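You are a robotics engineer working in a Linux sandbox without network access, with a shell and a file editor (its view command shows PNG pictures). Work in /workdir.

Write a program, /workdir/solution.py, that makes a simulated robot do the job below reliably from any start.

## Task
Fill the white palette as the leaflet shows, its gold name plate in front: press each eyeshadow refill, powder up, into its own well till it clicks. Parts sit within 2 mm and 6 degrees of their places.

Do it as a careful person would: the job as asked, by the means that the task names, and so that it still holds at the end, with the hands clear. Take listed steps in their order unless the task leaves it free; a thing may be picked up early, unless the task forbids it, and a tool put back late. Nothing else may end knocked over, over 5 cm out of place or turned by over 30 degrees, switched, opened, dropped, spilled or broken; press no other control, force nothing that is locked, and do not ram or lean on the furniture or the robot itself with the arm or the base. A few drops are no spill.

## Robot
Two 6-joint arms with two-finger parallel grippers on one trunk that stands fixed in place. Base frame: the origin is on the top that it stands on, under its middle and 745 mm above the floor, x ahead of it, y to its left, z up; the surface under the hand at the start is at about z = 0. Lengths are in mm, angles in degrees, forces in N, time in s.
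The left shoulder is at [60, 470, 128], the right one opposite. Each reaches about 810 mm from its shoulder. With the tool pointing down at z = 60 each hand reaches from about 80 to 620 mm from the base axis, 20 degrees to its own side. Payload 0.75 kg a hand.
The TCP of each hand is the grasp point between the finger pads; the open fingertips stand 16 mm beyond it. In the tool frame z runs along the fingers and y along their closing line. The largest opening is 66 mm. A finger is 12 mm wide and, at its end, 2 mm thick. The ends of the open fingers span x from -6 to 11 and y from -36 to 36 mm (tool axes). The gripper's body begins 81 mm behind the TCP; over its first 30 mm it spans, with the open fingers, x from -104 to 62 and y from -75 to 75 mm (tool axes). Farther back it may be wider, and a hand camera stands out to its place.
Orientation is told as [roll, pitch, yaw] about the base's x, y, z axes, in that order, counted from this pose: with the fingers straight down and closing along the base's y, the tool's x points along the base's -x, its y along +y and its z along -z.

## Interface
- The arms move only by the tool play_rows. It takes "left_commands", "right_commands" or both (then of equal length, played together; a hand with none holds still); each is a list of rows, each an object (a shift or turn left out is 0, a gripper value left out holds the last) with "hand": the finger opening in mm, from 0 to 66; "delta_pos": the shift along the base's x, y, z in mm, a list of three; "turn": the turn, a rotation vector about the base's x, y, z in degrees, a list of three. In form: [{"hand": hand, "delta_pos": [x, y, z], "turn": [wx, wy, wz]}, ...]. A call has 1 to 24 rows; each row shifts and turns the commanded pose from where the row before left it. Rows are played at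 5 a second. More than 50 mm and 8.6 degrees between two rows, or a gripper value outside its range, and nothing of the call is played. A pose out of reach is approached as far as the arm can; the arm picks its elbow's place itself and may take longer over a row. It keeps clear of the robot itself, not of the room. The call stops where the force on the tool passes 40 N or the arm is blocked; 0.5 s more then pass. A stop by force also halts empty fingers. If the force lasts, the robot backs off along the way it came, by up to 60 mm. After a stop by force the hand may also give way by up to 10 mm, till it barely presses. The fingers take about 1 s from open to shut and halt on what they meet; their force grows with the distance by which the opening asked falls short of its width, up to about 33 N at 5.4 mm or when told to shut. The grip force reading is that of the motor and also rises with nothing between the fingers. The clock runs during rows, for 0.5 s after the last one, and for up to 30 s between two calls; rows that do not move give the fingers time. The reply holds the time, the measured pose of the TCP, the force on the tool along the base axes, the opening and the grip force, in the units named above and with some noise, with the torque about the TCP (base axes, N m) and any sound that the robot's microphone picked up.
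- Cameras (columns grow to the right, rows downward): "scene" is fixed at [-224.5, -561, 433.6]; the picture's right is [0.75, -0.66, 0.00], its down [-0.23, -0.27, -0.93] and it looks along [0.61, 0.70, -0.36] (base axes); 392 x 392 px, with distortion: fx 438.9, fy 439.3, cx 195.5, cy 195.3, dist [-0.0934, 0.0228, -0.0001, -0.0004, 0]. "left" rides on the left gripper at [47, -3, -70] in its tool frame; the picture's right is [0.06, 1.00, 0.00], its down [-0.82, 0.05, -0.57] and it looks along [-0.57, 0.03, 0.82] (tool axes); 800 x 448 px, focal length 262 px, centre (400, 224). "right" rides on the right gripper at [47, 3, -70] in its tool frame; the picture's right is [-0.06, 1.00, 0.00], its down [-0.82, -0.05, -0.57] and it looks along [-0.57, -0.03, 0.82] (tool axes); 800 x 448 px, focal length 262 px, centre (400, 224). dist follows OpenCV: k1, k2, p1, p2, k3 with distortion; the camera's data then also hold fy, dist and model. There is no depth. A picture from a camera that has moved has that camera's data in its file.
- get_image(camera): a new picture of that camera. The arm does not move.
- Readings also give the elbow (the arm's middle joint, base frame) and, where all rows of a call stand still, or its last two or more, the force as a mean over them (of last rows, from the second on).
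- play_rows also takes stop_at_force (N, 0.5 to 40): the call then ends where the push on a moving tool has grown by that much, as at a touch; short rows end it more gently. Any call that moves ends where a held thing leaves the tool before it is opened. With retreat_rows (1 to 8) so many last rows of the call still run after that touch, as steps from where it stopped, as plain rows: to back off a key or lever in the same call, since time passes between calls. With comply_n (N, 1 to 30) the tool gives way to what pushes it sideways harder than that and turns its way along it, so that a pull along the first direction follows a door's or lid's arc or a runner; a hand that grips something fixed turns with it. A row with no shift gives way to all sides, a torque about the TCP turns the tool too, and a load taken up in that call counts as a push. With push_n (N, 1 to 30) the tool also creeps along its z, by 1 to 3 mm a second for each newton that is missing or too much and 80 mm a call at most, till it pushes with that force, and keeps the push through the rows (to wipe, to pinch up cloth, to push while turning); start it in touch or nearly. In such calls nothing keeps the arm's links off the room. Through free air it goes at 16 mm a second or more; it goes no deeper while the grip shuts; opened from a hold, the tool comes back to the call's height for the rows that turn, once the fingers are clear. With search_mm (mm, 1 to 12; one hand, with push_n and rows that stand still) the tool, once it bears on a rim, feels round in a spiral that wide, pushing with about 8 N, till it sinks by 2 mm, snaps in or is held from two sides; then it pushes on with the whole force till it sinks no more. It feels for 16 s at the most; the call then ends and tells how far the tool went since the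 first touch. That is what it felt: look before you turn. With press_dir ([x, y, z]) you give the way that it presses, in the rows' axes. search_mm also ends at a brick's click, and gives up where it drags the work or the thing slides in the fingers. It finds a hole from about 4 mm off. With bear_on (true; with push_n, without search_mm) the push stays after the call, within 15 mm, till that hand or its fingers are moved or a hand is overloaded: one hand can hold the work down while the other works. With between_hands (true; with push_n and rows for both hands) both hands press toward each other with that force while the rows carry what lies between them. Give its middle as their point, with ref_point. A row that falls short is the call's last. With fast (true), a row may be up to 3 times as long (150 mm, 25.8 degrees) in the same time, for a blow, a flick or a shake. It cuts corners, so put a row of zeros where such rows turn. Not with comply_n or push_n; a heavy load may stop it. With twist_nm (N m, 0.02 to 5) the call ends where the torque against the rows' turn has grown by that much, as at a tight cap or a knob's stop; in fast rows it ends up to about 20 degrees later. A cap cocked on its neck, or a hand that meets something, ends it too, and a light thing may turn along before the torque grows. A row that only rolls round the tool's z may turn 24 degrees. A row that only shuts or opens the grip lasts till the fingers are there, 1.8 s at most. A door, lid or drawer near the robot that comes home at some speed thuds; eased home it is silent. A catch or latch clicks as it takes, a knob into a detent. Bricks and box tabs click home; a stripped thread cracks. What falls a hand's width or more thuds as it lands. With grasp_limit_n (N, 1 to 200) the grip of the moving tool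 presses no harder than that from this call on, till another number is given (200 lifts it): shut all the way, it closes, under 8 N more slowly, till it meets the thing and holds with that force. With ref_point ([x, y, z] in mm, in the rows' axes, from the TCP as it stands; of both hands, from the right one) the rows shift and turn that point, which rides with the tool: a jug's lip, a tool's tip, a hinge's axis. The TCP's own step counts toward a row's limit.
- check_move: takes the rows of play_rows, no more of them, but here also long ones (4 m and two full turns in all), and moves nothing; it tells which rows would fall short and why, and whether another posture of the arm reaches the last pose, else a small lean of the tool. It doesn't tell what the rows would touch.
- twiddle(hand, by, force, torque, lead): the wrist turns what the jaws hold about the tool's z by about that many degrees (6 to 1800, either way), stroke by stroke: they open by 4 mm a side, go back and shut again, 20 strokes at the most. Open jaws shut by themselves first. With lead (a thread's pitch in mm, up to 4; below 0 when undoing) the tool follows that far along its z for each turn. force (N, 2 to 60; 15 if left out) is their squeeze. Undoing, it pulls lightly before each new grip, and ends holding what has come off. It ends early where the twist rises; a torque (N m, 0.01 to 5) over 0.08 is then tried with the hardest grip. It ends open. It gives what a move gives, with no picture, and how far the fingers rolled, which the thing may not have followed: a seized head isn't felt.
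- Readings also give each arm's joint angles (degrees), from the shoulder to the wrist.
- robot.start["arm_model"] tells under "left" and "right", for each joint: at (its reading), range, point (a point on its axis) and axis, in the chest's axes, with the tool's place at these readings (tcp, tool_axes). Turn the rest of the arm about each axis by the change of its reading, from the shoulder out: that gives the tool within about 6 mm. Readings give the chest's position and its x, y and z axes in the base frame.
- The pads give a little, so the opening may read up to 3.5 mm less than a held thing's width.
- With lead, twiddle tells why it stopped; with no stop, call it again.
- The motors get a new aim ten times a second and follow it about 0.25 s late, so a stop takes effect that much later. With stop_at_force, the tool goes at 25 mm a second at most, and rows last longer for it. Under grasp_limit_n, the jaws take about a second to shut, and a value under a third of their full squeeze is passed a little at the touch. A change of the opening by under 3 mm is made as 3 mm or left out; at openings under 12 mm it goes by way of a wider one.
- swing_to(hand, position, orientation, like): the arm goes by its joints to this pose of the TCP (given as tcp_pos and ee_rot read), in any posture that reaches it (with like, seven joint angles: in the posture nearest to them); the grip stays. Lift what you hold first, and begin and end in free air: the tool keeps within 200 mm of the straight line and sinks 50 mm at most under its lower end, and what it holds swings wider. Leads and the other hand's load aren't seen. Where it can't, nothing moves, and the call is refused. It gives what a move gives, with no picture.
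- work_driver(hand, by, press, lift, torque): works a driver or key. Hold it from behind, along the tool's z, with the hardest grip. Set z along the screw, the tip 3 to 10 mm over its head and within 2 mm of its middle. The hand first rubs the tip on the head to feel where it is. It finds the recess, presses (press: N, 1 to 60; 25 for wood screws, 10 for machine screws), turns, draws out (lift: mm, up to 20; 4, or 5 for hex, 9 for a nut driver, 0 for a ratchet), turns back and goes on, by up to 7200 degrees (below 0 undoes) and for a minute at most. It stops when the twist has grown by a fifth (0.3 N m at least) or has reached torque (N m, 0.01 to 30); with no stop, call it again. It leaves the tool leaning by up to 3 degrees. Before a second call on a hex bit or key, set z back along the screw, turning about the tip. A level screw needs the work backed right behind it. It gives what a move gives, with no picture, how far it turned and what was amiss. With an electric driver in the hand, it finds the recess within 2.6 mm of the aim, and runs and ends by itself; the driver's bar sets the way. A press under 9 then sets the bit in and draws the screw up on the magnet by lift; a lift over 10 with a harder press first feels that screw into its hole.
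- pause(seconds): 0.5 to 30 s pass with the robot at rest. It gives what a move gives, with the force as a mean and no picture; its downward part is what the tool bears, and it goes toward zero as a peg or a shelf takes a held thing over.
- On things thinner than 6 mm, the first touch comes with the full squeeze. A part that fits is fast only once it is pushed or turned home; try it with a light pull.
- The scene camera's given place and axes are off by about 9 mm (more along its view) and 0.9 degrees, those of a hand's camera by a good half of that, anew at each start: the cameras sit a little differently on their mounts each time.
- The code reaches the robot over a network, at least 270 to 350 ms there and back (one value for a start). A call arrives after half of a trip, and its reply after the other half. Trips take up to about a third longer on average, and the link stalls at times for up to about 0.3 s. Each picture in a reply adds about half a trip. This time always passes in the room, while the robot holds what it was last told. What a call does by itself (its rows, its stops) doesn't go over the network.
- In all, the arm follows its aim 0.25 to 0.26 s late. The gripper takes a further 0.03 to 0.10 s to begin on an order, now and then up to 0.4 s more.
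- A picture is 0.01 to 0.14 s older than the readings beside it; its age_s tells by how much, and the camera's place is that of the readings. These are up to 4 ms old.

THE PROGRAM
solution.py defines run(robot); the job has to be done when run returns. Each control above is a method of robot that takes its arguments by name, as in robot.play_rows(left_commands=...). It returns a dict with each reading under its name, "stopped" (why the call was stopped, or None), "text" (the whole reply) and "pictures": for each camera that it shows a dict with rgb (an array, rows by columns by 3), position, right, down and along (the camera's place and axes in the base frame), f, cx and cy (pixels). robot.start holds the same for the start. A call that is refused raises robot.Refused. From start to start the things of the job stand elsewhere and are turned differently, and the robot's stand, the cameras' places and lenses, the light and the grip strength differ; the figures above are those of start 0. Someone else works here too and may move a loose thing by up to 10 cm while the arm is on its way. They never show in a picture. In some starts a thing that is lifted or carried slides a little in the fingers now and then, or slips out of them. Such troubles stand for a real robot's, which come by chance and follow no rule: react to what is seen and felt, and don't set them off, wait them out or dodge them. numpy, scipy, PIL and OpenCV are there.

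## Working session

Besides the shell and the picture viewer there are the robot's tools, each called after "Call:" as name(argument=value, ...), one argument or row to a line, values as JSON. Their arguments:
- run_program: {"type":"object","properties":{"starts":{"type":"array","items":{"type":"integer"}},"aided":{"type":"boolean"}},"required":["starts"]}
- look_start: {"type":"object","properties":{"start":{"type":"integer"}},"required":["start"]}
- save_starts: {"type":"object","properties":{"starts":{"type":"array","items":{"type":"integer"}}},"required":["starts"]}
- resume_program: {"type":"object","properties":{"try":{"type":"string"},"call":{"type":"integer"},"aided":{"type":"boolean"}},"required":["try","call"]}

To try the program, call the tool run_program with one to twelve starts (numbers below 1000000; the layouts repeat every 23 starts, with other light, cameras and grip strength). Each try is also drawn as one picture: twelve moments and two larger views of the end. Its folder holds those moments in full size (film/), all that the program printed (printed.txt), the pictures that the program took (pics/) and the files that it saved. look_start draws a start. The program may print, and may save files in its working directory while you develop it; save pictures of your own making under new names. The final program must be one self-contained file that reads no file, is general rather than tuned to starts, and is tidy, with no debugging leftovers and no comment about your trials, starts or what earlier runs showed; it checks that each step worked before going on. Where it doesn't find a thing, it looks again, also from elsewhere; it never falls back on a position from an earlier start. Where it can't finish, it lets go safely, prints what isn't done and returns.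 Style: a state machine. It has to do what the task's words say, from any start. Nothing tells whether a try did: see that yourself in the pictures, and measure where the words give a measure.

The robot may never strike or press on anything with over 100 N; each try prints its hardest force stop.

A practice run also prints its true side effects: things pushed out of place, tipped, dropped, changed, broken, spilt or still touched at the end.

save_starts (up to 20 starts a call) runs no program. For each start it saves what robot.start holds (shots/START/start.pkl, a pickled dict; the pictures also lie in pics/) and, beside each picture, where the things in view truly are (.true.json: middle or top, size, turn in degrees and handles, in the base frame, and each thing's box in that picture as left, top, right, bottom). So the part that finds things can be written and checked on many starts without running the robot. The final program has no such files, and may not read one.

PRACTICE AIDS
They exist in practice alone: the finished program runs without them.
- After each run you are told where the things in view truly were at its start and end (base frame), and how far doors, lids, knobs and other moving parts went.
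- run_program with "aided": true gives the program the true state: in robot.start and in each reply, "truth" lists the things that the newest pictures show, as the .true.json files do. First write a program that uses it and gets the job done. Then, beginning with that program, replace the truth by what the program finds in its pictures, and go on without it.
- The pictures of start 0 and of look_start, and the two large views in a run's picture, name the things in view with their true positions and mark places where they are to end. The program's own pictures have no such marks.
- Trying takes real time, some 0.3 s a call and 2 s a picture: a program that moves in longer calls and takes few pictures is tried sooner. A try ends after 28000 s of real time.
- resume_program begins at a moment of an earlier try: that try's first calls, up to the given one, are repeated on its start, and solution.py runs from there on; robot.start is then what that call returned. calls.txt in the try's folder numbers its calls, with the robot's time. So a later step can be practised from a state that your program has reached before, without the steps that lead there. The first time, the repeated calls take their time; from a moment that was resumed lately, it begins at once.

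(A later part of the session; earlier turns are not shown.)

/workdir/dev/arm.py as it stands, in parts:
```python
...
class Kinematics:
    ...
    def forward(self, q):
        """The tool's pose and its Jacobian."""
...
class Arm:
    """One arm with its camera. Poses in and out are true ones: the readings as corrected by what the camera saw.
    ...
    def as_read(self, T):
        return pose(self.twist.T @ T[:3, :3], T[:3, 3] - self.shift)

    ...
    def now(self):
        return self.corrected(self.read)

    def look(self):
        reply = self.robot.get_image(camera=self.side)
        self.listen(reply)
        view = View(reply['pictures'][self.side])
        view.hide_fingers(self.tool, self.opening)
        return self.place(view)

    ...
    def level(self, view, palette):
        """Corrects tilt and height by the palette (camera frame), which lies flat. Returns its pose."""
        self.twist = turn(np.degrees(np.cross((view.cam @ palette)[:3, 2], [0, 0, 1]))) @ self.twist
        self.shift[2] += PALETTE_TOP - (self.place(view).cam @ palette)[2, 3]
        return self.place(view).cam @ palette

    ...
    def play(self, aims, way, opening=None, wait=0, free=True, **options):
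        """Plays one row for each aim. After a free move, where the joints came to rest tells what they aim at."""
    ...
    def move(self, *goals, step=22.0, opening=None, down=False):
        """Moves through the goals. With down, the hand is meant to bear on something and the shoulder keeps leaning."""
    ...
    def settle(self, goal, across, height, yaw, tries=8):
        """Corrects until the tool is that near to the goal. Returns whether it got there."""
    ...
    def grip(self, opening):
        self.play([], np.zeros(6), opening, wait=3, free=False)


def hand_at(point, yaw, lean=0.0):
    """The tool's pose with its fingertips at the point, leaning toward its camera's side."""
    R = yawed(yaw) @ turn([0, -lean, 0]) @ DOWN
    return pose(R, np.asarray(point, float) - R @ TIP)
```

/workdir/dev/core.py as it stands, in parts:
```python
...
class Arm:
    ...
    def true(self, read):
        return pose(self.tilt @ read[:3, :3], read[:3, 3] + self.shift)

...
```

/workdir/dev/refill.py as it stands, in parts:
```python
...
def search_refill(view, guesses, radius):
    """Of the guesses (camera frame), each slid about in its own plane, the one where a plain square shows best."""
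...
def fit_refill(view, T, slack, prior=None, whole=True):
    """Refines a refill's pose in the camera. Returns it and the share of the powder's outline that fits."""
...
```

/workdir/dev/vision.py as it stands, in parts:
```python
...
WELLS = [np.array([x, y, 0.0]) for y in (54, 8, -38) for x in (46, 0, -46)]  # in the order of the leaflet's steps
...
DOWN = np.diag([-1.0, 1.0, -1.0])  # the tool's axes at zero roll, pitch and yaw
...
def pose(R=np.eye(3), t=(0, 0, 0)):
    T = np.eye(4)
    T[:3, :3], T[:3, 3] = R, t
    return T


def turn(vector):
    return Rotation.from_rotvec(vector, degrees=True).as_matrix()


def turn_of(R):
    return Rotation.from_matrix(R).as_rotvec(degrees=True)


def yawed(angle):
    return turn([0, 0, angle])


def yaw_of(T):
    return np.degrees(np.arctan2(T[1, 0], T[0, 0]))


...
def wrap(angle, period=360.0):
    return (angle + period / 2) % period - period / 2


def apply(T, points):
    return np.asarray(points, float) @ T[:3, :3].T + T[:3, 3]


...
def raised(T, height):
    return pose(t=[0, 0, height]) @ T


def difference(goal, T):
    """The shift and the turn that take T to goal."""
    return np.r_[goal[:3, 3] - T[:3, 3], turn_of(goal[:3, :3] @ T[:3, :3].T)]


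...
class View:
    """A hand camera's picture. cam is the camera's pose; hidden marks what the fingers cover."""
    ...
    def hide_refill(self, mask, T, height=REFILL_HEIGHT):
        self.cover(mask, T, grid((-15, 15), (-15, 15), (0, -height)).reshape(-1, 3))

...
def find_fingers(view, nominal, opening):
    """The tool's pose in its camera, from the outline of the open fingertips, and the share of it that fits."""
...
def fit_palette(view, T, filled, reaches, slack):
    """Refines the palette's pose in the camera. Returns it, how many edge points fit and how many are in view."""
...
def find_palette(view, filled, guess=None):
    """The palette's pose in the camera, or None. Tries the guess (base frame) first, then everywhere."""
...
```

```bash
cd /workdir; ls runs | tr '\n' ' '; grep -rn "heard" runs/*/printed.txt | cut -c1-260 | head -30; ls runs/014_start2 runs/014_start2/film; head -20 runs/014_start2/calls.txt | cut -c1-200; wc -l runs/014_start2/calls.txt; grep -rn -i "snap\|heard" runs/014*/calls.txt | head
```

```text
003_start4 004_start0 005_start7 006_start7 007_start7 008_start8 009_start16 009_start2 010_start16 011_start16 012_start8 013_start16 013_start2 014_start13 014_start16 014_start2 014_start3 runs/012_start8/printed.txt:2:down [358.9, 4.7, 47.2] [0.8, 3.6, 0.0] [4.1, 5.7, 9.8] None 0.0 [351.0, 15.0, 25.0] 0 [18.0, 31.0] [297.0, 61.0, 17.0] 0 ['heard: snap']
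runs/013_start2/printed.txt:44:    level corner [ 1.01 -0.03 -7.21] centre [ 0.65  0.42 -7.33] rot [0.09 0.38 0.18] slid [ 0.58 -0.31  0.29 -0.38 -1.82 -0.8 ] 0.9 [ 1.8  3.  13.6] heard: snap
runs/014_start13/printed.txt:23:    press corner [ 0.66  1.11 -8.13] centre [ 0.25  0.72 -8.  ] rot [ 0.22 -0.28  0.06] [-3.9 -6.   9.9] heard: snap
runs/014_start2:
calls.txt
film
film.png
log.pkl
pics
printed.txt
solution.py

runs/014_start2/film:
00_0s.png
01_19s.png
02_41s.png
03_67s.png
04_72s.png
05_97s.png
06_122s.png
07_142s.png
08_163s.png
09_202s.png
10_218s.png
11_245s.png
1 3.8 s play_rows
2 7.5 s play_rows
3 7.8 s get_image
4 10.7 s get_image
5 13.2 s play_rows
6 13.5 s get_image
7 15.1 s play_rows
8 15.4 s get_image
9 17.3 s play_rows
10 18.9 s play_rows
11 20.5 s play_rows
12 20.8 s get_image
13 23.9 s play_rows
14 24.2 s get_image
15 26.4 s play_rows
16 26.7 s get_image
17 28.4 s play_rows
18 29.9 s play_rows
19 31.6 s play_rows
20 33.6 s play_rows
184 runs/014_start2/calls.txt
```

```bash
cd /workdir; for s in 13 3; do echo "## $s"; grep -E "=====|level|press|'name'|RETRY" runs/014_start$s/printed.txt | cut -c1-200; done
```

```text
## 13
===== gold 0
    level corner [ 0.92  1.29 -7.07] centre [ 0.53  0.88 -6.81] rot [ 0.52 -0.48 -0.04] [-4.6 -6.8  7.6] 
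    press corner [ 0.66  1.11 -8.13] centre [ 0.25  0.72 -8.  ] rot [ 0.22 -0.28  0.06] [-3.9 -6.   9.9] heard: snap
     {'name': 'gold eyeshadow refill', 'centre': [349.0, -137.0, 25.0], 'size': [30.0, 30.0, 13.0], 'yaw': -1.0, 'tilt': 0, 'foot_top_z': [18.0, 31.0]} [295.0, -91.0, 17.0]
===== purple 3
RETRY
RETRY
RETRY
    level corner [ 1.54 -0.7  -4.87] centre [ 1.2   1.16 -4.79] rot [-0.14 -0.19  0.23] [ 2.9  3.1 18. ] 
    press corner [ 1.72 -0.88 -4.93] centre [ 1.38  1.34 -4.9 ] rot [ 0.26 -0.38  0.23] [ 2.6  2.8 17.4] 
     {'name': 'purple eyeshadow refill', 'centre': [301.0, -129.0, 26.0], 'size': [30.0, 30.0, 13.0], 'yaw': -90.0, 'tilt': 0, 'foot_top_z': [19.0, 32.0]} [294.0, -83.0, 17.0]
===== brown 6
    level corner [-0.3   1.47 -5.71] centre [-0.8   1.16 -5.58] rot [ 0.35 -0.15  0.35] [-4.6 -4.5  8.1] 
    press corner [-0.38  1.44 -6.67] centre [-0.85  1.1  -6.48] rot [ 0.45 -0.25  0.25] [ 2.2  4.  21.4] 
     {'name': 'brown eyeshadow refill', 'centre': [253.0, -132.0, 25.0], 'size': [30.0, 30.0, 13.0], 'yaw': 91.0, 'tilt': 0, 'foot_top_z': [18.0, 31.0]} [291.0, -86.0, 17.0]
===== cream 1
    level corner [ 1.17 -2.09 -5.29] centre [ 0.73  2.46 -5.42] rot [ 0.27  0.22 -0.13] [ 4.6  6.4 13.6] 
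    press corner [ 1.36 -2.21 -5.32] centre [ 0.92  2.58 -5.53] rot [ 0.77  0.02 -0.12] [ 5.   6.  15.9] 
     {'name': 'cream eyeshadow refill', 'centre': [346.0, -85.0, 25.0], 'size': [30.0, 30.0, 13.0], 'yaw': -90.0, 'tilt': 0, 'foot_top_z': [18.0, 31.0]} [291.0, -85.0, 17.0]
## 3
===== pink 2
RETRY
    level corner [-0.67 -0.55 -6.86] centre [-1.04 -0.98 -6.9 ] rot [ 0.12  0.25 -0.1 ] [ 4.  -4.6 14.1] 
    press corner [-0.54 -0.88 -6.92] centre [-0.91 -1.31 -7.  ] rot [-0.18  0.15 -0.1 ] [ 3.  -1.2 18.4] 
     {'name': 'pink eyeshadow refill', 'centre': [352.0, 104.0, 25.0], 'size': [30.0, 30.0, 13.0], 'yaw': 0.0, 'tilt': 0, 'foot_top_z': [18.0, 31.0]} [297.0, 59.0, 17.0]
===== teal 5
RETRY
RETRY
RETRY
    level corner [ 0.6   1.05 -7.3 ] centre [ 0.2  -0.65 -7.2 ] rot [-0.26 -0.1   0.02] [-8.7 11.4  6.9] 
    press corner [ 0.6   1.15 -7.6 ] centre [ 0.2  -0.75 -7.5 ] rot [-0.26 -0.1   0.02] [-1.2 -1.  20.5] 
     {'name': 'teal eyeshadow refill', 'centre': [306.0, 105.0, 25.0], 'size': [30.0, 30.0, 13.0], 'yaw': -90.0, 'tilt': 0, 'foot_top_z': [18.0, 31.0]} [297.0, 59.0, 17.0]
===== black 8
RETRY
RETRY
RETRY
    level corner [-0.57  0.23 -9.49] centre [-1.03 -0.11 -9.67] rot [-0.03  0.63  0.22] [ 0.1 -4.3 11.8] 
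    press corner [-0.31  0.   -9.84] centre [-0.79 -0.31 -9.98] rot [-0.23  0.33  0.33] [ 1.5 -3.  16.6] 
     {'name': 'black eyeshadow refill', 'centre': [259.0, 105.0, 25.0], 'size': [30.0, 30.0, 13.0], 'yaw': -90.0, 'tilt': 0, 'foot_top_z': [18.0, 31.0]} [297.0, 59.0, 17.0]
===== red 1
RETRY
    level corner [ 0.78 -0.   -6.48] centre [ 0.38  0.41 -6.33] rot [-0.48 -0.12  0.01] [-4.8  7.5  3.5] 
    press corner [ 0.74 -0.04 -6.53] centre [ 0.34  0.45 -6.43] rot [-0.38 -0.02  0.01] [ 0.4  2.1 10.8] 
     {'name': 'red eyeshadow refill', 'centre': [347.0, 63.0, 25.0], 'size': [30.0, 30.0, 13.0], 'yaw': 90.0, 'tilt': 0, 'foot_top_z': [18.0, 31.0]} [293.0, 62.0, 17.0]
===== orange 4
    level corner [-0.03 -0.78 -8.44] centre [-0.56 -1.06 -8.48] rot [0.03 0.17 0.49] [ 5.4 -6.4 12.2] 
    press corner [-0.06 -0.88 -8.36] centre [-0.56 -1.18 -8.47] rot [-0.27  0.18  0.39] [ 4.3 -5.5 14.6] 
     {'name': 'orange eyeshadow refill', 'centre': [301.0, 60.0, 25.0], 'size': [30.0, 30.0, 13.0], 'yaw': -90.0, 'tilt': 0, 'foot_top_z': [18.0, 31.0]} [293.0, 60.0, 17.0]
```

```bash
cd /workdir; cat dev/util.py dev/mont.py dev/t1.py dev/t3.py; python3 - <<'E'
import json,glob
for n in range(23):
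    f=sorted(glob.glob(f'shots/{n}/pics/*scene*.true.json')+glob.glob(f'shots/{n}/*scene*.true.json'))[0]
    d=json.load(open(f))
    d=d if isinstance(d,list) else d.get('things',d)
    print(n,[(t['name'].split()[0],t['centre'][:2],t['yaw']) for t in d if t['name'].split()[0] in('white',)], [(t['name'].split()[0],t['centre'][:2],t['yaw']) for t in d if 'refill' in t['name'] and abs((t['yaw']+45)%90-45)>2])
E
```

```text
import pickle
exec(open('/workdir/dev/vision.py').read()); exec(open('/workdir/dev/refill.py').read())
from mont import mont
np.set_printoptions(precision=2,suppress=True,linewidth=200)
def mkview(rec):
    tag,rgb,read,cam,tool,op=rec[:6]
    v=View({'rgb':rgb,'f':261.8,'cx':400,'cy':224,'right':read[:3,0],'down':read[:3,1],'along':read[:3,2],'position':read[:3,3]})
    v.cam=cam;v.tool=tool;v.opening=op;v.tag=tag;v.hide_fingers(tool,op);return v
def crop(v,T,pts=(),half=62,z=4):
    c=v.project(T,[0,0,-4]).round().astype(int)
    im=cv2.getRectSubPix(np.ascontiguousarray(v.image.astype(np.uint8)[...,::-1]),(2*half+1,2*half+1),(float(c[0]),float(c[1])))
    im=cv2.resize(cv2.convertScaleAbs(im,alpha=1.3),None,fx=z,fy=z,interpolation=cv2.INTER_CUBIC)
    for P,col in pts:
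        for p in P: cv2.circle(im,tuple(((p-c+half+0.5)*z).astype(int)),1,col,-1)
    im=im[::-1,::-1].copy(); cv2.putText(im,v.tag,(5,20),0,0.6,(0,255,255),2)
    return im
import cv2,numpy as np,sys,glob
def mont(ims,cols,scale=1.0,path='/workdir/dev/v.png'):
    ims=[cv2.resize(i,None,fx=scale,fy=scale,interpolation=cv2.INTER_AREA if scale<1 else cv2.INTER_CUBIC) if scale!=1 else i for i in ims]
    h=max(i.shape[0] for i in ims); w=max(i.shape[1] for i in ims)
    ims=[cv2.copyMakeBorder(np.ascontiguousarray(i),0,h-i.shape[0],0,w-i.shape[1],cv2.BORDER_CONSTANT) for i in ims]
    while len(ims)%cols: ims.append(ims[0]*0)
    cv2.imwrite(path,np.vstack([np.hstack(ims[r:r+cols]) for r in range(0,len(ims),cols)]))
if __name__=='__main__':
    d=sys.argv[1]; cols=int(sys.argv[2]); sc=float(sys.argv[3])
    fs=sorted(glob.glob(d+'/pics/*.png'))
    fs=[f for f in fs if not f.split('/')[-1].startswith('000')]
    idx=[int(a) for a in sys.argv[4:]] or range(len(fs))
    ims=[]
    for i in idx:
        im=cv2.imread(fs[i])
        if 'scene' not in fs[i]: im=im[::-1,::-1].copy()
        cv2.putText(im,f'{i} '+fs[i].split('/')[-1],(5,20),0,0.7,(0,255,255),2)
        ims.append(im)
    mont(ims,cols,sc)
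from vision import *
import pickle,json,time
np.set_printoptions(precision=2,suppress=True,linewidth=200)
def start_view(s,side):
    d=pickle.load(open(f'/workdir/shots/{s}/start.pkl','rb'))
    tr={x['name'].split()[0]:x for x in json.load(open(f'/workdir/shots/{s}/pics/000_scene.true.json'))['things']}
    v=View(d['pictures'][side])
    read=pose(Rotation.from_euler('xyz',d[side+'_ee_rot'],degrees=True).as_matrix()@DOWN,d[side+'_tcp_pos'])
    nominal=inv(v.read)@read
    tool,q=find_fingers(v,nominal,66); v.cam=read@inv(tool); v.hide_fingers(tool,66)
    return v,tr,q,difference(inv(nominal)@tool,np.eye(4))
if __name__=='__main__':
  for s in range(26):
    for side in ('left','right'):
        v,tr,q,off=start_view(s,side); t=time.time()
        fits=[fit_palette(v,inv(v.cam)@G,(),(8,6,4,3,2,2),[30,30,20,5,5,10]) for G in palette_guesses(v,())]
        fits.sort(key=lambda f:f[2]-2*f[1]); P=v.cam@fits[0][0]
        print(s,side,'%.2f'%q,off,P[:3,3]-[*tr['white']['centre'][:2],25],'%.1f %.1f'%(wrap(yaw_of(P)-tr['white']['yaw']),tilt_of(P)),[f[1:] for f in fits[:3]],'%.2f'%(time.time()-t))
from t1 import *
for s in range(26):
    print(s,*[('%.2f'%q,off) for v,tr,q,off in (start_view(s,side) for side in ('left','right'))])
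0 [('white', [279.0, 9.0], -105.0)] [('white', [279.0, 9.0], -105.0), ('teal', [248.0, 246.0], 117.0)]
1 [('white', [278.0, 60.0], -60.0)] [('white', [278.0, 60.0], -60.0), ('gold', [242.0, -107.0], -159.0), ('teal', [239.0, 303.0], 35.0)]
2 [('white', [297.0, -90.0], -90.0)] [('pink', [228.0, 68.0], 82.0)]
3 [('white', [297.0, 60.0], -90.0)] [('pink', [233.0, 201.0], -39.0), ('red', [351.0, 197.0], 117.0), ('teal', [226.0, 277.0], -93.0), ('brown', [355.0, -114.0], -79.0)]
4 [('white', [289.0, -16.0], 172.0)] [('white', [289.0, -16.0], 172.0), ('teal', [251.0, 199.0], -55.0)]
5 [('white', [297.0, -40.0], -90.0)] [('cream', [380.0, -259.0], 161.0), ('gold', [253.0, -191.0], -60.0)]
6 [('white', [297.0, -40.0], -90.0)] [('cream', [349.0, -249.0], 64.0), ('teal', [251.0, 167.0], -75.0)]
7 [('white', [297.0, 10.0], -90.0)] [('teal', [259.0, 217.0], -81.0)]
8 [('white', [297.0, 60.0], -90.0)] []
9 [('white', [297.0, 10.0], -90.0)] [('orange', [378.0, 218.0], -82.0), ('brown', [361.0, -163.0], 78.0)]
10 [('white', [296.0, 125.0], 76.0)] [('white', [296.0, 125.0], 76.0), ('cream', [368.0, -95.0], -149.0)]
11 [('white', [297.0, 60.0], -90.0)] [('red', [370.0, 221.0], -171.0), ('brown', [358.0, -113.0], 38.0), ('black', [306.0, 238.0], 139.0)]
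12 [('white', [277.0, -56.0], -2.0)] [('pink', [226.0, 105.0], -173.0), ('brown', [346.0, -204.0], -79.0)]
13 [('white', [297.0, -90.0], -90.0)] [('gold', [237.0, -263.0], 15.0), ('teal', [246.0, 147.0], 102.0), ('brown', [375.0, -271.0], 82.0)]
14 [('white', [297.0, 60.0], -90.0)] [('pink', [253.0, 231.0], 28.0), ('red', [378.0, 224.0], 54.0), ('purple', [259.0, -175.0], -157.0)]
15 [('white', [297.0, 60.0], -90.0)] [('red', [351.0, 197.0], -150.0), ('purple', [228.0, -154.0], 36.0), ('brown', [360.0, -105.0], -49.0)]
16 [('white', [297.0, 110.0], -90.0)] [('gold', [264.0, -38.0], 11.0), ('red', [367.0, 250.0], -131.0)]
17 [('white', [297.0, 10.0], -90.0)] [('gold', [257.0, -164.0], 41.0), ('teal', [252.0, 251.0], 156.0), ('brown', [351.0, -162.0], 97.0)]
18 [('white', [277.0, 15.0], 71.0)] [('white', [277.0, 15.0], 71.0), ('purple', [261.0, -225.0], 134.0), ('teal', [255.0, 229.0], -30.0)]
19 [('white', [283.0, 134.0], 160.0)] [('white', [283.0, 134.0], 160.0), ('gold', [237.0, -29.0], 122.0), ('purple', [253.0, -132.0], -175.0), ('teal', [256.0, 348.0], 105.0)]
20 [('white', [297.0, 10.0], -90.0)] [('teal', [238.0, 224.0], -151.0)]
21 [('white', [297.0, -90.0], -90.0)] [('gold', [238.0, -229.0], 167.0), ('brown', [381.0, -231.0], -57.0)]
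22 [('white', [297.0, 60.0], -90.0)] []
```

Call:
look_start(
  start=10,
)

```text
t: 0.0
left_tcp_pos: [295.7, 296.7, 331.4]
left_ee_rot: [0.4, 0.4, 0.1]
left_wrist_force: [-0.6, 0.1, -0.5]
left_torque: [-0.05, -0.02, 0.01]
left_opening: 66.0
left_gripper_force: 0.0
left_joint angles: [36.3, -9.2, 0.0, 80.3, 0.0, 109.5, 36.3]
left_elbow: [69.0, 463.9, 434.0]
right_tcp_pos: [289.7, -12.2, 221.8]
right_ee_rot: [-0.7, 0.3, 0.1]
right_wrist_force: [-0.2, -1.1, 0.0]
right_torque: [-0.01, 0.02, 0.01]
right_opening: 66.0
right_gripper_force: 0.1
right_joint angles: [63.4, 37.2, 0.0, 35.2, 0.0, 108.4, 63.2]
right_elbow: [162.9, -264.9, 331.1]
chest position: [-0.1, -0.1, 128.0]
chest axes: [[1.0, 0.0, 0.0], [0.0, 1.0, 0.0], [0.0, 0.0, 1.0]]
pictures: runs/015_start10/pics/000_scene.png, runs/015_start10/pics/000_right.png, runs/015_start10/pics/000_left.png
```

View /workdir/runs/015_start10/pics/000_scene.png

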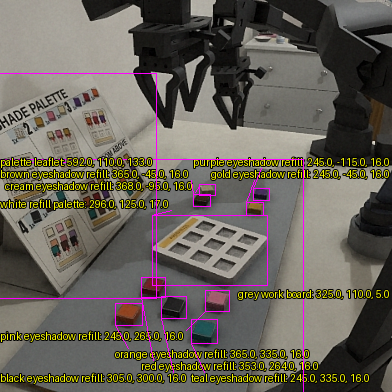

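View /workdir/runs/015_start10/pics/000_right.png

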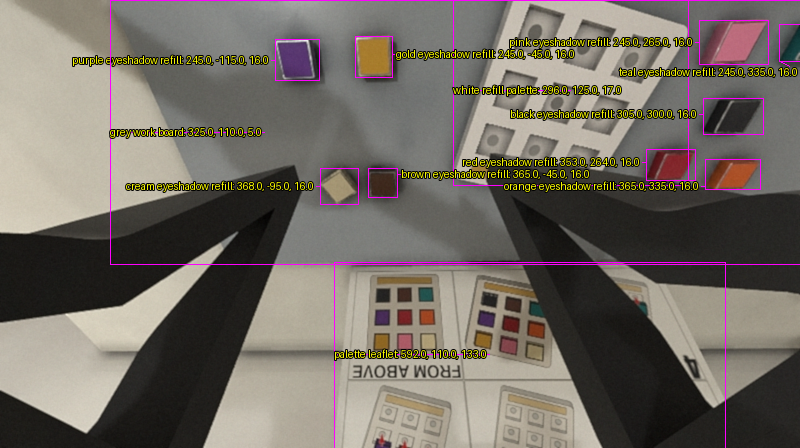

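```bash
cd /workdir; python3 -c "
import json
d=json.load(open('shots/10/pics/000_scene.true.json'))
print({k:v for k,v in d.items() if k!='things'})
for t in d['things'][:4]: print(t)
for t in d['things'][-3:]: print(t)"
```

```text
{'time_s': 0.0}
{'name': 'white refill palette', 'centre': [296.0, 125.0, 17.0], 'size': [150.0, 166.0, 16.0], 'yaw': 76.0, 'tilt': 0, 'foot_top_z': [9.0, 25.0], 'box': [152, 215, 267, 285]}
{'name': 'cream eyeshadow refill', 'centre': [368.0, -95.0, 16.0], 'size': [30.0, 30.0, 13.0], 'yaw': -149.0, 'tilt': 0, 'foot_top_z': [9.0, 22.0], 'box': [199, 184, 215, 195]}
{'name': 'pink eyeshadow refill', 'centre': [245.0, 265.0, 16.0], 'size': [30.0, 30.0, 13.0], 'yaw': -90.0, 'tilt': 0, 'foot_top_z': [9.0, 22.0], 'box': [205, 290, 229, 311]}
{'name': 'gold eyeshadow refill', 'centre': [245.0, -45.0, 16.0], 'size': [30.0, 30.0, 13.0], 'yaw': -90.0, 'tilt': 0, 'foot_top_z': [9.0, 22.0], 'box': [246, 202, 263, 215]}
{'name': 'black eyeshadow refill', 'centre': [305.0, 300.0, 16.0], 'size': [30.0, 30.0, 13.0], 'yaw': -90.0, 'tilt': 0, 'foot_top_z': [9.0, 22.0], 'box': [161, 296, 186, 318]}
{'name': 'grey work board', 'centre': [325.0, 110.0, 5.0], 'size': [760.0, 320.0, 9.0], 'yaw': -90.0, 'tilt': 0, 'foot_top_z': [0.0, 9.0], 'box': [-4, 159, 303, 395]}
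{'name': 'palette leaflet', 'centre': [592.0, 110.0, 133.0], 'size': [420.0, 193.0, 265.0], 'yaw': -90.0, 'tilt': 0, 'foot_top_z': [0.0, 265.0], 'box': [-4, 73, 156, 298]}
```

```bash
cd /workdir; cat > dev/exp_turn.py <<'E'

np.set_printoptions(precision=2,suppress=True,linewidth=200)
def run(robot):
    s=robot.start; tr={t['name'].split()[0]:t for t in s['truth']}
    R=Arm(robot,'right'); A=Arm(robot,'left')
    R.move(hand_at([260,-350,200],0))
    A.tool,qual=find_fingers(View(s['pictures']['left']),A.nominal,66)
    TP=pose(yawed(tr['white']['yaw']),[*tr['white']['centre'][:2],25])
    A.move(hand_at([TP[0,3]-60,TP[1,3],130],0))
    v=A.look(); P=A.level(v,find_palette(v,(),TP)); print(P[:3,3],yaw_of(P))
    wall=[0,-15,0]
    yaw=wrap(yaw_of(P),180)-0
    print('yaw',yaw)
    yaw=yaw if yaw>0 else yaw+180
    A.move(hand_at(apply(P,wall)+[0,0,30],yaw),opening=32)
    v=A.look(); P=A.level(v,find_palette(v,(),P)); print(P[:3,3],yaw_of(P))
    yaw=yaw+wrap(yaw_of(P)-yaw,180)
    G=hand_at(apply(P,wall)+[0,0,-5],yaw)
    A.move(raised(G,12),G,step=5); print(A.settle(G,1.5,1,1))
    A.grip(0); print(A.opening,A.force)
    held=inv(A.now)@P
    total=wrap(-90-yaw_of(P))
    goals=[raised(pose(yawed(total*f)@P[:3,:3],P[:3,3]),8)@inv(held) for f in np.linspace(0,1,7)]
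    A.move(*goals,step=10); print(A.opening,A.force)
    A.move(raised(goals[-1],-8),step=3)
    A.grip(32); A.move(raised(A.now,60)); 
    v=A.look(); P=A.level(v,find_palette(v,(),None)); print(P[:3,3],yaw_of(P))
    r=robot.play_rows(left_commands=[{}]); print(r.keys()); print(r['text'])
E
cat dev/vision.py dev/refill.py dev/arm.py dev/exp_turn.py > solution.py
```

```text
(no output)
```

Call:
run_program(
  starts=[10],
  aided=true,
)

```text
start 10: the program ran to its end; ended at 37 s after 15 calls; force stops 0; side effects: none; picture: runs/016_start10/film.png
truly, at the start (base frame, mm): white refill palette middle [296.0, 125.0, 17.0], turned 76.0 degrees; cream eyeshadow refill middle [368.0, -95.0, 16.0], turned -149.0 degrees; pink eyeshadow refill middle [245.0, 265.0, 16.0], turned -90.0 degrees; gold eyeshadow refill middle [245.0, -45.0, 16.0], turned -90.0 degrees; orange eyeshadow refill middle [365.0, 335.0, 16.0], turned -90.0 degrees; red eyeshadow refill middle [353.0, 264.0, 16.0], turned 92.0 degrees; purple eyeshadow refill middle [245.0, -115.0, 16.0], turned -90.0 degrees; teal eyeshadow refill middle [245.0, 335.0, 16.0], turned -90.0 degrees; brown eyeshadow refill middle [365.0, -45.0, 16.0], turned -90.0 degrees; black eyeshadow refill middle [305.0, 300.0, 16.0], turned -90.0 degrees; grey work board middle [325.0, 110.0, 5.0], turned -90.0 degrees; palette leaflet middle [592.0, 110.0, 133.0], turned -90.0 degrees
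truly, at the end (base frame, mm): white refill palette middle [295.0, 122.0, 17.0], turned -93.0 degrees; cream eyeshadow refill middle [368.0, -95.0, 16.0], turned -149.0 degrees; pink eyeshadow refill middle [245.0, 265.0, 16.0], turned -90.0 degrees; gold eyeshadow refill middle [245.0, -45.0, 16.0], turned -90.0 degrees; orange eyeshadow refill middle [365.0, 335.0, 16.0], turned -90.0 degrees; red eyeshadow refill middle [353.0, 264.0, 16.0], turned 92.0 degrees; purple eyeshadow refill middle [245.0, -115.0, 16.0], turned -90.0 degrees; teal eyeshadow refill middle [245.0, 335.0, 16.0], turned -90.0 degrees; brown eyeshadow refill middle [365.0, -45.0, 16.0], turned -90.0 degrees; black eyeshadow refill middle [305.0, 300.0, 16.0], turned -90.0 degrees; grey work board middle [325.0, 110.0, 5.0], turned -90.0 degrees; palette leaflet middle [592.0, 110.0, 133.0], turned -90.0 degrees
[298.65 135.51  25.  ] 79.12242784051767
yaw 79.12242784051767
[297.54 130.09  25.  ] 79.25906604066961
True
14.8 [ 4.9 -6.2 -0.1]
14.8 [  7.8 -11.2  -6.6]
[298.36 127.74  25.  ] -89.80509728455128
dict_keys(['stopped', 'text', 't', 'left_tcp_pos', 'left_ee_rot', 'left_wrist_force', 'left_mean force', 'left_torque', 'left_opening', 'left_gripper_force', 'left_joint angles', 'left_elbow', 'right_tcp_pos', 'right_ee_rot', 'right_wrist_force', 'right_mean force', 'right_torque', 'right_opening', 'right_gripper_force', 'right_joint angles', 'right_elbow', "left joints allow a turn about the tool's z of", 'chest position', 'chest axes', 'truth', 'pictures'])
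t: 37.1
left_tcp_pos: [283.9, 125.1, 103.9]
left_ee_rot: [-0.9, 0.7, -89.6]
left_wrist_force: [-0.2, 0.2, -6.4]
left_mean force: [0.34, 0.29, -6.46]
left_torque: [-0.26, -0.12, 0.0]
left_opening: 31.8
left_gripper_force: 0.0
left_joint angles: [56.8, 14.4, 0.0, 95.1, 0.3, 71.6, -32.9]
left_elbow: [132.0, 359.1, 404.1]
right_tcp_pos: [258.9, -353.2, 226.6]
right_ee_rot: [1.1, -0.5, -0.1]
right_wrist_force: [2.7, 2.4, 0.5]
right_mean force: [2.38, 1.57, 0.03]
right_torque: [0.02, -0.06, -0.06]
right_opening: 66.0
right_gripper_force: 0.0
right_joint angles: [29.8, -25.0, 0.0, 114.8, 0.7, 89.3, 29.9]
right_elbow: [-2.9, -505.8, 424.9]
left joints allow a turn about the tool's z of: [140.0, -200.0]
chest position: [-0.1, -0.1, 128.0]
chest axes: [[1.0, 0.0, 0.0], [0.0, 1.0, 0.0], [0.0, 0.0, 1.0]]
```

```bash
cd /workdir; cat > dev/exp5.py <<'E'

import pickle
np.set_printoptions(precision=2,suppress=True,linewidth=200)
CALLS=[]
class Spy:
    def __init__(s,r): s.r=r; s.start=r.start; s.Refused=r.Refused
    def __getattr__(s,n):
        def f(**k):
            rep=getattr(s.r,n)(**k)
            if 'hear' in rep['text']: print('      ',n,[l for l in rep['text'].splitlines() if 'hear' in l])
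            CALLS.append((n,k,{a:b for a,b in rep.items() if a not in('pictures',)})); return rep
        return f
def locked(A,goal,point,q):
    goal=A.as_read(goal); w=np.array([1,1,1,0.1,0.1,0.7])
    for _ in range(3):
        T,J=A.model.forward(q); lever=T[:3,:3]@point
        J[:3]+=np.radians(np.cross(J[3:].T,lever)).T; J[:,1]=0
        e=np.r_[apply(goal,point)-apply(T,point),difference(goal,T)[3:]]
        q=q+np.linalg.lstsq(J*w[:,None],e*w,rcond=1e-6)[0]
    return q
JL=[]
def nudge(A,goal,point,start=None,rows=2):
    q0=A.q if start is None else start
    q=locked(A,goal,point,q0); d=q-q0
    way=np.sign(d)*(abs(d)>0.03)
    aims=[np.where(way!=0,q0+d*f+way*A.BAND,A.aim) for f in np.linspace(0,1,rows+1)]
    b=(A.q.copy(),A.aim.copy())
    A.play(aims,way,free=start is None); JL.append((*b,q,aims[-1],A.q.copy(),A.force))
    return q
def run(robot):
    views=[]
    try: job(Spy(robot),views)
    finally: pickle.dump(views,open('log.pkl','wb')); pickle.dump((CALLS,JL),open('calls.pkl','wb'))
def job(robot,views):
    s=robot.start; tr={t['name'].split()[0]:t for t in s['truth']}
    y0=tr['grey']['centre'][1]
    side,other,sg=('right','left',-1) if y0<=10 else ('left','right',1)
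    L=Arm(robot,other); A=Arm(robot,side)
    L.move(hand_at([280,-sg*350,200],0))
    A.tool,qual=find_fingers(View(s['pictures'][side]),A.nominal,66); print(side,'fingers',qual)
    TP=pose(yawed(tr['white']['yaw']),[*tr['white']['centre'][:2],25]); filled=[]
    def truth(name):
        return [t for t in robot.get_image(camera='scene')['truth'] if t['name'].startswith(name)][0]
    def see(tag,P=None,held=None):
        v=A.look()
        if P is not None:
            keep=v.hidden.copy()
            if held is not None: v.hide_refill(v.hidden,A.tool@held)
            T,good,vis=fit_palette(v,inv(v.cam)@P,filled,(20,12,8,5,3,2),[10,10,2,1,1,5]) if tag!='survey' else (find_palette(v,filled,P),100,100)
            v.hidden=keep
            if good<0.6*vis: print('PALETTE LOST',good,vis)
            else: P=A.level(v,T)
            print(tag,'pal',P[:3,3],round(yaw_of(P),2),turn_of(A.twist),A.shift,good,vis)
        views.append((tag,v.image.astype(np.uint8),v.read,v.cam,A.tool,A.opening,None,P,held))
        return v,P
    A.move(hand_at([TP[0,3]-60,y0+sg*60,130],0)); v,P=see('survey',TP)
    A.shift[:2]+=TP[:2,3]-P[:2,3]; P=TP
    plan={'right':(('gold',(4,1,0)),('purple',(7,5,3)),('brown',(8,4,6))),'left':(('pink',(4,1,2)),('teal',(7,3,5)),('black',(6,4,8)))}[side]
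    TILT=8
    for i,(name,ks) in enumerate(plan):
        print('=====',name)
        lean=(0,12,0)[i]
        t=truth(name); c=np.array(t['centre'],float); c[2]=22
        nat=-sg*45
        hy=nat+wrap(t['yaw']-nat+sg*(1 if i else -1),90)
        A.move(raised(A.now,30),hand_at(c+[0,0,60],hy,lean),opening=44)
        t=truth(name); c[:2]=t['centre'][:2]; R=pose(yawed(hy+wrap(t['yaw']-hy,90)),c)
        def loc(tag,R,radius):
            v,_=see(tag+' '+name)
            sc,T=search_refill(v,[inv(v.cam)@R@pose(yawed(a)) for a in (-6,-3,0,3,6)],radius); T,q=fit_refill(v,T,[5,5,.3,.2,.2,5]); R=v.cam@T
            return v,R
        A.move(hand_at(c+[0,0,25],yaw_of(R),lean)); v,R=loc('hover',R,14)
        G=hand_at(R[:3,3]-[0,0,5],yaw_of(R),lean)
        A.move(raised(G,12),step=6)
        A.move(G,step=5); A.settle(G,1.0,1.0,0.7)
        A.grip(0)
        v,R=loc('grip',R,5); held=inv(A.now)@R; print('held',held[:3,3],turn_of(held[:3,:3]@DOWN),A.opening)
        for j,k in enumerate(ks):
            hy=-sg*90 if (i+j)%2 or lean else 0
            def well(): return pose(yawed(hy+wrap(yaw_of(P)-hy,90)),apply(P,WELLS[k]))
            out=inv(well())[:3,:3]@(well()[:3,3]-[60,sg*470,25])
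            sx,sy=np.sign(out[:2])*(1 if j!=0 else -1)
            corner=np.array([15*sx,15*sy,-13.]); point=apply(held,corner)
            def goal(off,depth,tilt=TILT):
                Rr=turn([-sy*tilt,sx*tilt,0]); at=np.array([sx*(15.4-off),sy*(15.4-off),-depth])
                return well()@pose(Rr,at-Rr@corner)@inv(held)
            def rd(tag):
                X=inv(well())@A.now@held; c=apply(X,corner); side_z=min(apply(X,corner*[-1,1,1])[2],apply(X,corner*[1,-1,1])[2])
                r=np.array([15.4-c[0]*sx,15.4-c[1]*sy,c[2],side_z])
                print('   %-8s'%tag,r,'rot',turn_of(X[:3,:3]),A.force); return r
            print('--- well',k,'yaw',hy,'corner',sx,sy,'far' if j else 'near')
            A.move(raised(A.now,35),goal(2.5,-30)); v,P=see('over',P,held)
            A.move(goal(2.5,-14),goal(2.5,-3),step=5); v,P=see('near',P,held); rd('near')
            if abs(difference(goal(2.5,-1.5),A.now)[2])>4: A.move(goal(2.5,-1.5),step=4); rd('again')
            A.play([A.aim+(A.q-A.aim)*[0,.5,0,0,0,0]],np.zeros(6),free=False)
            for n in range(4):
                nudge(A,goal(2.5,-1.5),point); r=rd('settle')
                if abs(r[:2]-2.5).max()<0.7: break
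            q=nudge(A,goal(2.5,1.5),point); r=rd('down')
            z=r[2]
            for n in range(1,7):
                q=nudge(A,goal(2.5,-z+1.2*n),point,start=q if n>1 else A.q,rows=1); r=rd('feel')
                if r[2]-(z-1.2*n)>1.5: break
            rim=r[3]; half=(r[3]-r[2])/2
            nudge(A,goal(2.5,half-rim),point); r=rd('up')
            if abs(r[2]-(rim-half))>0.8: nudge(A,goal(2.5,half-rim),point); r=rd('up2')
            nudge(A,goal(-0.8,-r[2]),point,rows=3); r=rd('slid')
            nudge(A,goal(-1.6,2*half-rim+3),point,rows=4); r=rd('sunk')
            print('   rim %.2f'%rim,'SANK %.2f'%(rim-r[3]))
            if j<2:
                A.move(raised(A.now,12),step=4)
        A.move(goal(-0.5,8-rim,0),step=2,down=True); rd('level')
        A.move(goal(-0.5,12-rim,0),step=2,down=True); rd('press')
        A.play([A.q],np.zeros(6),free=False,wait=1); A.grip(44)
        A.move(raised(A.now,35),step=8); filled.append(k); v,P=see('after '+name,P); t=truth(name); print('   RESULT',t['foot_top_z'],t['tilt'],truth('white')['centre'])
    A.move(raised(A.now,40),hand_at([260,sg*200,150],0))
E
cat dev/vision.py dev/refill.py dev/arm.py dev/exp5.py > solution.py
```

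```text
(no output)
```

Call:
run_program(
  starts=[2,16],
  aided=true,
)

```text
start 2: the program crashed; ended at 214 s after 143 calls; force stops 1, the hardest at 42 N; side effects: refill palette is still touched; picture: runs/017_start2/film.png
truly, at the start (base frame, mm): white refill palette middle [297.0, -90.0, 17.0], turned -90.0 degrees; cream eyeshadow refill middle [365.0, -315.0, 16.0], turned -90.0 degrees; pink eyeshadow refill middle [228.0, 68.0, 16.0], turned 82.0 degrees; gold eyeshadow refill middle [245.0, -245.0, 16.0], turned -90.0 degrees; orange eyeshadow refill middle [365.0, 135.0, 16.0], turned -90.0 degrees; red eyeshadow refill middle [365.0, 65.0, 16.0], turned -90.0 degrees; purple eyeshadow refill middle [245.0, -315.0, 16.0], turned -90.0 degrees; teal eyeshadow refill middle [245.0, 135.0, 16.0], turned -90.0 degrees; brown eyeshadow refill middle [365.0, -245.0, 16.0], turned -90.0 degrees; black eyeshadow refill middle [305.0, 100.0, 16.0], turned -90.0 degrees; grey work board middle [325.0, -90.0, 5.0], turned -90.0 degrees; palette leaflet middle [592.0, -90.0, 133.0], turned -90.0 degrees
truly, at the end (base frame, mm): white refill palette middle [360.0, -195.0, 26.0], turned -90.0 degrees; cream eyeshadow refill middle [365.0, -315.0, 15.0], turned -90.0 degrees; pink eyeshadow refill middle [228.0, 68.0, 15.0], turned 82.0 degrees; gold eyeshadow refill middle [415.0, -239.0, 40.0], turned -90.0 degrees; orange eyeshadow refill middle [365.0, 135.0, 15.0], turned -90.0 degrees; red eyeshadow refill middle [365.0, 65.0, 15.0], turned -90.0 degrees; purple eyeshadow refill middle [309.0, -332.0, 15.0], turned -81.0 degrees; teal eyeshadow refill middle [245.0, 135.0, 15.0], turned -90.0 degrees; brown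 eyeshadow refill middle [368.0, -243.0, 16.0], turned -90.0 degrees; black eyeshadow refill middle [305.0, 100.0, 15.0], turned -90.0 degrees; grey work board middle [325.0, -90.0, 4.0], turned -90.0 degrees; palette leaflet middle [592.0, -90.0, 133.0], turned -90.0 degrees; brown work board middle [250.0, -90.0, -345.0], turned -90.0 degrees
-2.82  1.42] rot [ 8.03 10.89  1.53] [2.3 1.8 4.7]
   settle   [4.41 3.74 0.12 5.33] rot [10.14 10.06  0.04] [-5.9 -6.3 -3.5]
   settle   [2.13 1.68 2.14 7.2 ] rot [9.75 9.75 0.01] [-4.1 -6.8 -1.6]
   settle   [0.99 1.8  2.3  7.25] rot [ 9.55  9.65 -0.01] [3.6 3.  1.8]
   settle   [2.56 2.26 1.6  6.72] rot [ 9.94  9.81 -0.67] [2.3 4.7 1.9]
   down     [ 1.5   2.32 -0.47  4.44] rot [ 9.55  9.42 -0.4 ] [4.1 4.7 3.3]
   feel     [ 3.38  0.99 -1.72  3.03] rot [9.15 9.75 0.13] [4.3 5.4 3.2]
   feel     [ 3.5   2.19 -2.74  2.12] rot [9.36 9.55 0.17] [2.9 4.8 3. ]
   feel     [ 3.04  1.75 -3.01  1.8 ] rot [9.26 9.45 0.16] [4.1 4.  3.4]
   feel     [ 3.24  2.48 -6.45 -1.7 ] rot [9.16 9.14 0.06] [5.1 5.6 1.5]
   feel     [ 3.26  2.11 -6.82 -2.12] rot [ 9.06  9.14 -0.05] [5.8 4.8 4. ]
   feel     [ 2.83  1.65 -8.51 -3.96] rot [ 8.77  8.82 -0.18] [5.1 5.3 2.3]
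   up       [ 5.23  3.56 -8.1  -3.34] rot [9.16 9.55 0.14] [-4.6 -7.5 -3.3]
   up2      [ 0.86  1.68 -5.32 -0.77] rot [ 8.87  8.71 -0.46] [-2.9 -3.1 -0.7]
   slid     [ 0.08 -1.06 -5.82 -1.55] rot [8.3  8.23 0.28] [4.9 6.1 2.4]
   sunk     [ -2.42  -1.07 -11.02  -7.16] rot [ 7.52  7.4  -0.1 ] [5.4 3.1 1.6]
   rim -3.96 SANK 3.20
   level    [ -0.35  -2.51 -11.25 -11.44] rot [-0.38  0.02  0.01] [ 6.2  3.4 12.3]
   press    [ -0.55  -2.61 -11.03 -11.45] rot [-0.8  -0.42  0.39] [ 2.8 -1.1 18.8]
PALETTE LOST 71 211
after purple pal [302.68 -92.8   25.  ] -91.04 [-5.33  1.33  0.  ] [  7.61 -10.59  -0.76] 71 211
   RESULT [9.0, 22.0] 0 [296.0, -95.0, 37.0]
===== brown
Traceback (most recent call last):
  File "solution.py", line 567, in run
    try: job(Spy(robot),views)
         ~~~^^^^^^^^^^^^^^^^^^
  File "solution.py", line 610, in job
    A.move(G,step=5); A.settle(G,1.0,1.0,0.7)
    ~~~~~~^^^^^^^^^^
  File "solution.py", line 502, in move
    self.play(aims[k:k + 24], ways[min(k + 22, len(ways) - 1)], opening, free=not down)
    ~~~~~~~~~^^^^^^^^^^^^^^^^^^^^^^^^^^^^^^^^^^^^^^^^^^^^^^^^^^^^^^^^^^^^^^^^^^^^^^^^^^
  File "solution.py", line 478, in play
    raise Trouble(f'the {self.side} arm {self.stopped}')
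<run_path>.Trouble: the right arm stopped in row 6 (right hand): the force on the tool passed its limit at 42 N (the readings are from after the stop); the commanded pose is now the measured one

start 16: the program ran to its end; ended at 329 s after 227 calls; force stops 0; side effects: none; picture: runs/017_start16/film.png
truly, at the start (base frame, mm): white refill palette middle [297.0, 110.0, 17.0], turned -90.0 degrees; cream eyeshadow refill middle [365.0, -115.0, 16.0], turned -90.0 degrees; pink eyeshadow refill middle [245.0, 265.0, 16.0], turned -90.0 degrees; gold eyeshadow refill middle [264.0, -38.0, 16.0], turned 11.0 degrees; orange eyeshadow refill middle [382.0, 319.0, 16.0], turned -91.0 degrees; red eyeshadow refill middle [367.0, 250.0, 16.0], turned -131.0 degrees; purple eyeshadow refill middle [245.0, -115.0, 16.0], turned -90.0 degrees; teal eyeshadow refill middle [245.0, 335.0, 16.0], turned -90.0 degrees; brown eyeshadow refill middle [365.0, -45.0, 16.0], turned -90.0 degrees; black eyeshadow refill middle [305.0, 300.0, 16.0], turned -90.0 degrees; grey work board middle [325.0, 110.0, 5.0], turned -90.0 degrees; palette leaflet middle [592.0, 110.0, 133.0], turned -90.0 degrees
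truly, at the end (base frame, mm): white refill palette middle [307.0, 99.0, 17.0], turned -93.0 degrees; cream eyeshadow refill middle [365.0, -115.0, 16.0], turned -90.0 degrees; pink eyeshadow refill middle [365.0, 138.0, 32.0], turned -93.0 degrees; gold eyeshadow refill middle [264.0, -38.0, 16.0], turned 11.0 degrees; orange eyeshadow refill middle [382.0, 319.0, 16.0], turned -91.0 degrees; red eyeshadow refill middle [367.0, 250.0, 16.0], turned -131.0 degrees; purple eyeshadow refill middle [245.0, -115.0, 16.0], turned -90.0 degrees; teal eyeshadow refill middle [317.0, 144.0, 25.0], turned -92.0 degrees; brown eyeshadow refill middle [365.0, -45.0, 16.0], turned -90.0 degrees; black eyeshadow refill middle [272.0, 146.0, 25.0], turned -2.0 degrees; grey work board middle [325.0, 110.0, 5.0], turned -90.0 degrees; palette leaflet middle [592.0, 110.0, 133.0], turned -90.0 degrees
.57 1.25] 194 204
   near     [0.55 0.92 3.99 7.95] rot [-7.8   7.62 -0.05] [ 2.3 -3.5  4.7]
   settle   [2.65 1.95 1.1  5.21] rot [-7.9   8.02 -0.02] [ 4.4 -7.5  1.9]
   down     [ 2.02  3.59 -1.87  2.2 ] rot [-7.9   7.81  0.07] [ 4.9 -8.2  2.4]
   feel     [ 3.35  2.1  -4.41 -0.45] rot [-7.8   7.62 -0.05] [ 5.1 -8.4  2. ]
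   feel     [ 3.54  2.22 -4.61 -0.65] rot [-7.8   7.62 -0.05] [ 3.7 -7.7  3.3]
   feel     [ 3.49  2.17 -4.67 -0.76] rot [-7.7   7.52 -0.06] [ 3.6 -7.6  4.3]
   feel     [ 3.5   2.07 -4.67 -0.76] rot [-7.7   7.52 -0.06] [ 4.4 -8.7  7. ]
   up       [ 4.19  3.22 -3.28  0.83] rot [-7.9   7.92 -0.02] [-7.3 10.2 -2.9]
   slid     [-0.59  0.42 -3.32  0.23] rot [-7.1   6.82 -0.04] [-2.8  7.  -0.2]
   sunk     [-2.32 -1.38 -6.55 -3.41] rot [-6.49  6.03 -0.12] [ 2.2 -7.   5.9]
   rim -0.76 SANK 2.64
--- well 8 yaw 0 corner 1.0 -1.0 far
over pal [304.3  106.05  25.  ] -95.88 [-0.01  0.59  0.01] [3.   3.57 1.12] 253 269
near pal [304.22 105.85  25.  ] -95.98 [0.09 0.58 0.01] [3.   3.57 1.09] 178 197
   near     [ 3.54  4.67 -1.81  2.48] rot [8.78 8.28 0.38] [ 2.7 -3.4  4. ]
   settle   [4.03 4.76 0.48 4.98] rot [9.07 8.68 0.33] [-6.2  8.3 -3.1]
   settle   [2.61 1.68 1.45 5.76] rot [ 8.31  8.43 -0.09] [-5.9  7.5 -1.5]
   settle   [2.08 2.47 2.4  6.78] rot [ 8.61  8.44 -0.11] [-6.8  7.7 -3.4]
   down     [ 0.53 -0.03 -0.08  3.94] rot [7.7  7.95 0.39] [ 3.8 -6.3  3.1]
   feel     [ 2.12  2.7  -1.81  2.37] rot [ 8.45  8.   -0.57] [ 3.9 -6.2  0.6]
   feel     [ 2.19  2.79 -2.3   1.83] rot [ 8.45  7.9  -0.56] [ 3.7 -5.   3. ]
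   feel     [ 2.26  2.94 -2.77  1.31] rot [ 8.35  7.8  -0.54] [ 4.8 -5.6  2.5]
   feel     [ 2.57  2.85 -3.85  0.23] rot [ 8.26  7.79 -0.64] [ 4.6 -5.8  2.6]
   feel     [ 2.64  2.44 -5.39 -1.42] rot [ 8.06  7.59 -0.61] [ 4.6 -7.5  3.1]
   feel     [ 2.39  2.32 -6.25 -2.34] rot [ 7.96  7.49 -0.59] [ 4.3 -6.7  3.2]
   up       [ 3.05  3.45 -5.83 -1.71] rot [ 8.04  7.9  -0.43] [-3.4  3.7 -4.4]
   up2      [ 3.91  4.32 -4.83 -0.54] rot [8.28 8.27 0.42] [-3.3  4.  -3.2]
   slid     [-1.85 -0.24 -2.79  0.97] rot [ 7.26  7.19 -0.42] [-7.8  9.9 -0.9]
   sunk     [-2.43 -2.8  -6.68 -3.47] rot [6.15 6.51 0.29] [ 4.4 -4.8 10.7]
   rim -2.34 SANK 1.13
   level    [-3.06 -4.31 -5.18 -5.7 ] rot [-1.   -0.93  0.29] [ 4.6 -7.3 20.7]
   press    [-3.24 -4.41 -5.06 -5.74] rot [-1.3  -1.13  0.29] [-0.7  0.8 20.7]
after black pal [307.45 100.27  25.  ] -96.32 [-0.43  1.2   0.  ] [3.   3.57 1.12] 303 303
   RESULT [18.0, 31.0] 0 [307.0, 99.0, 17.0]
```

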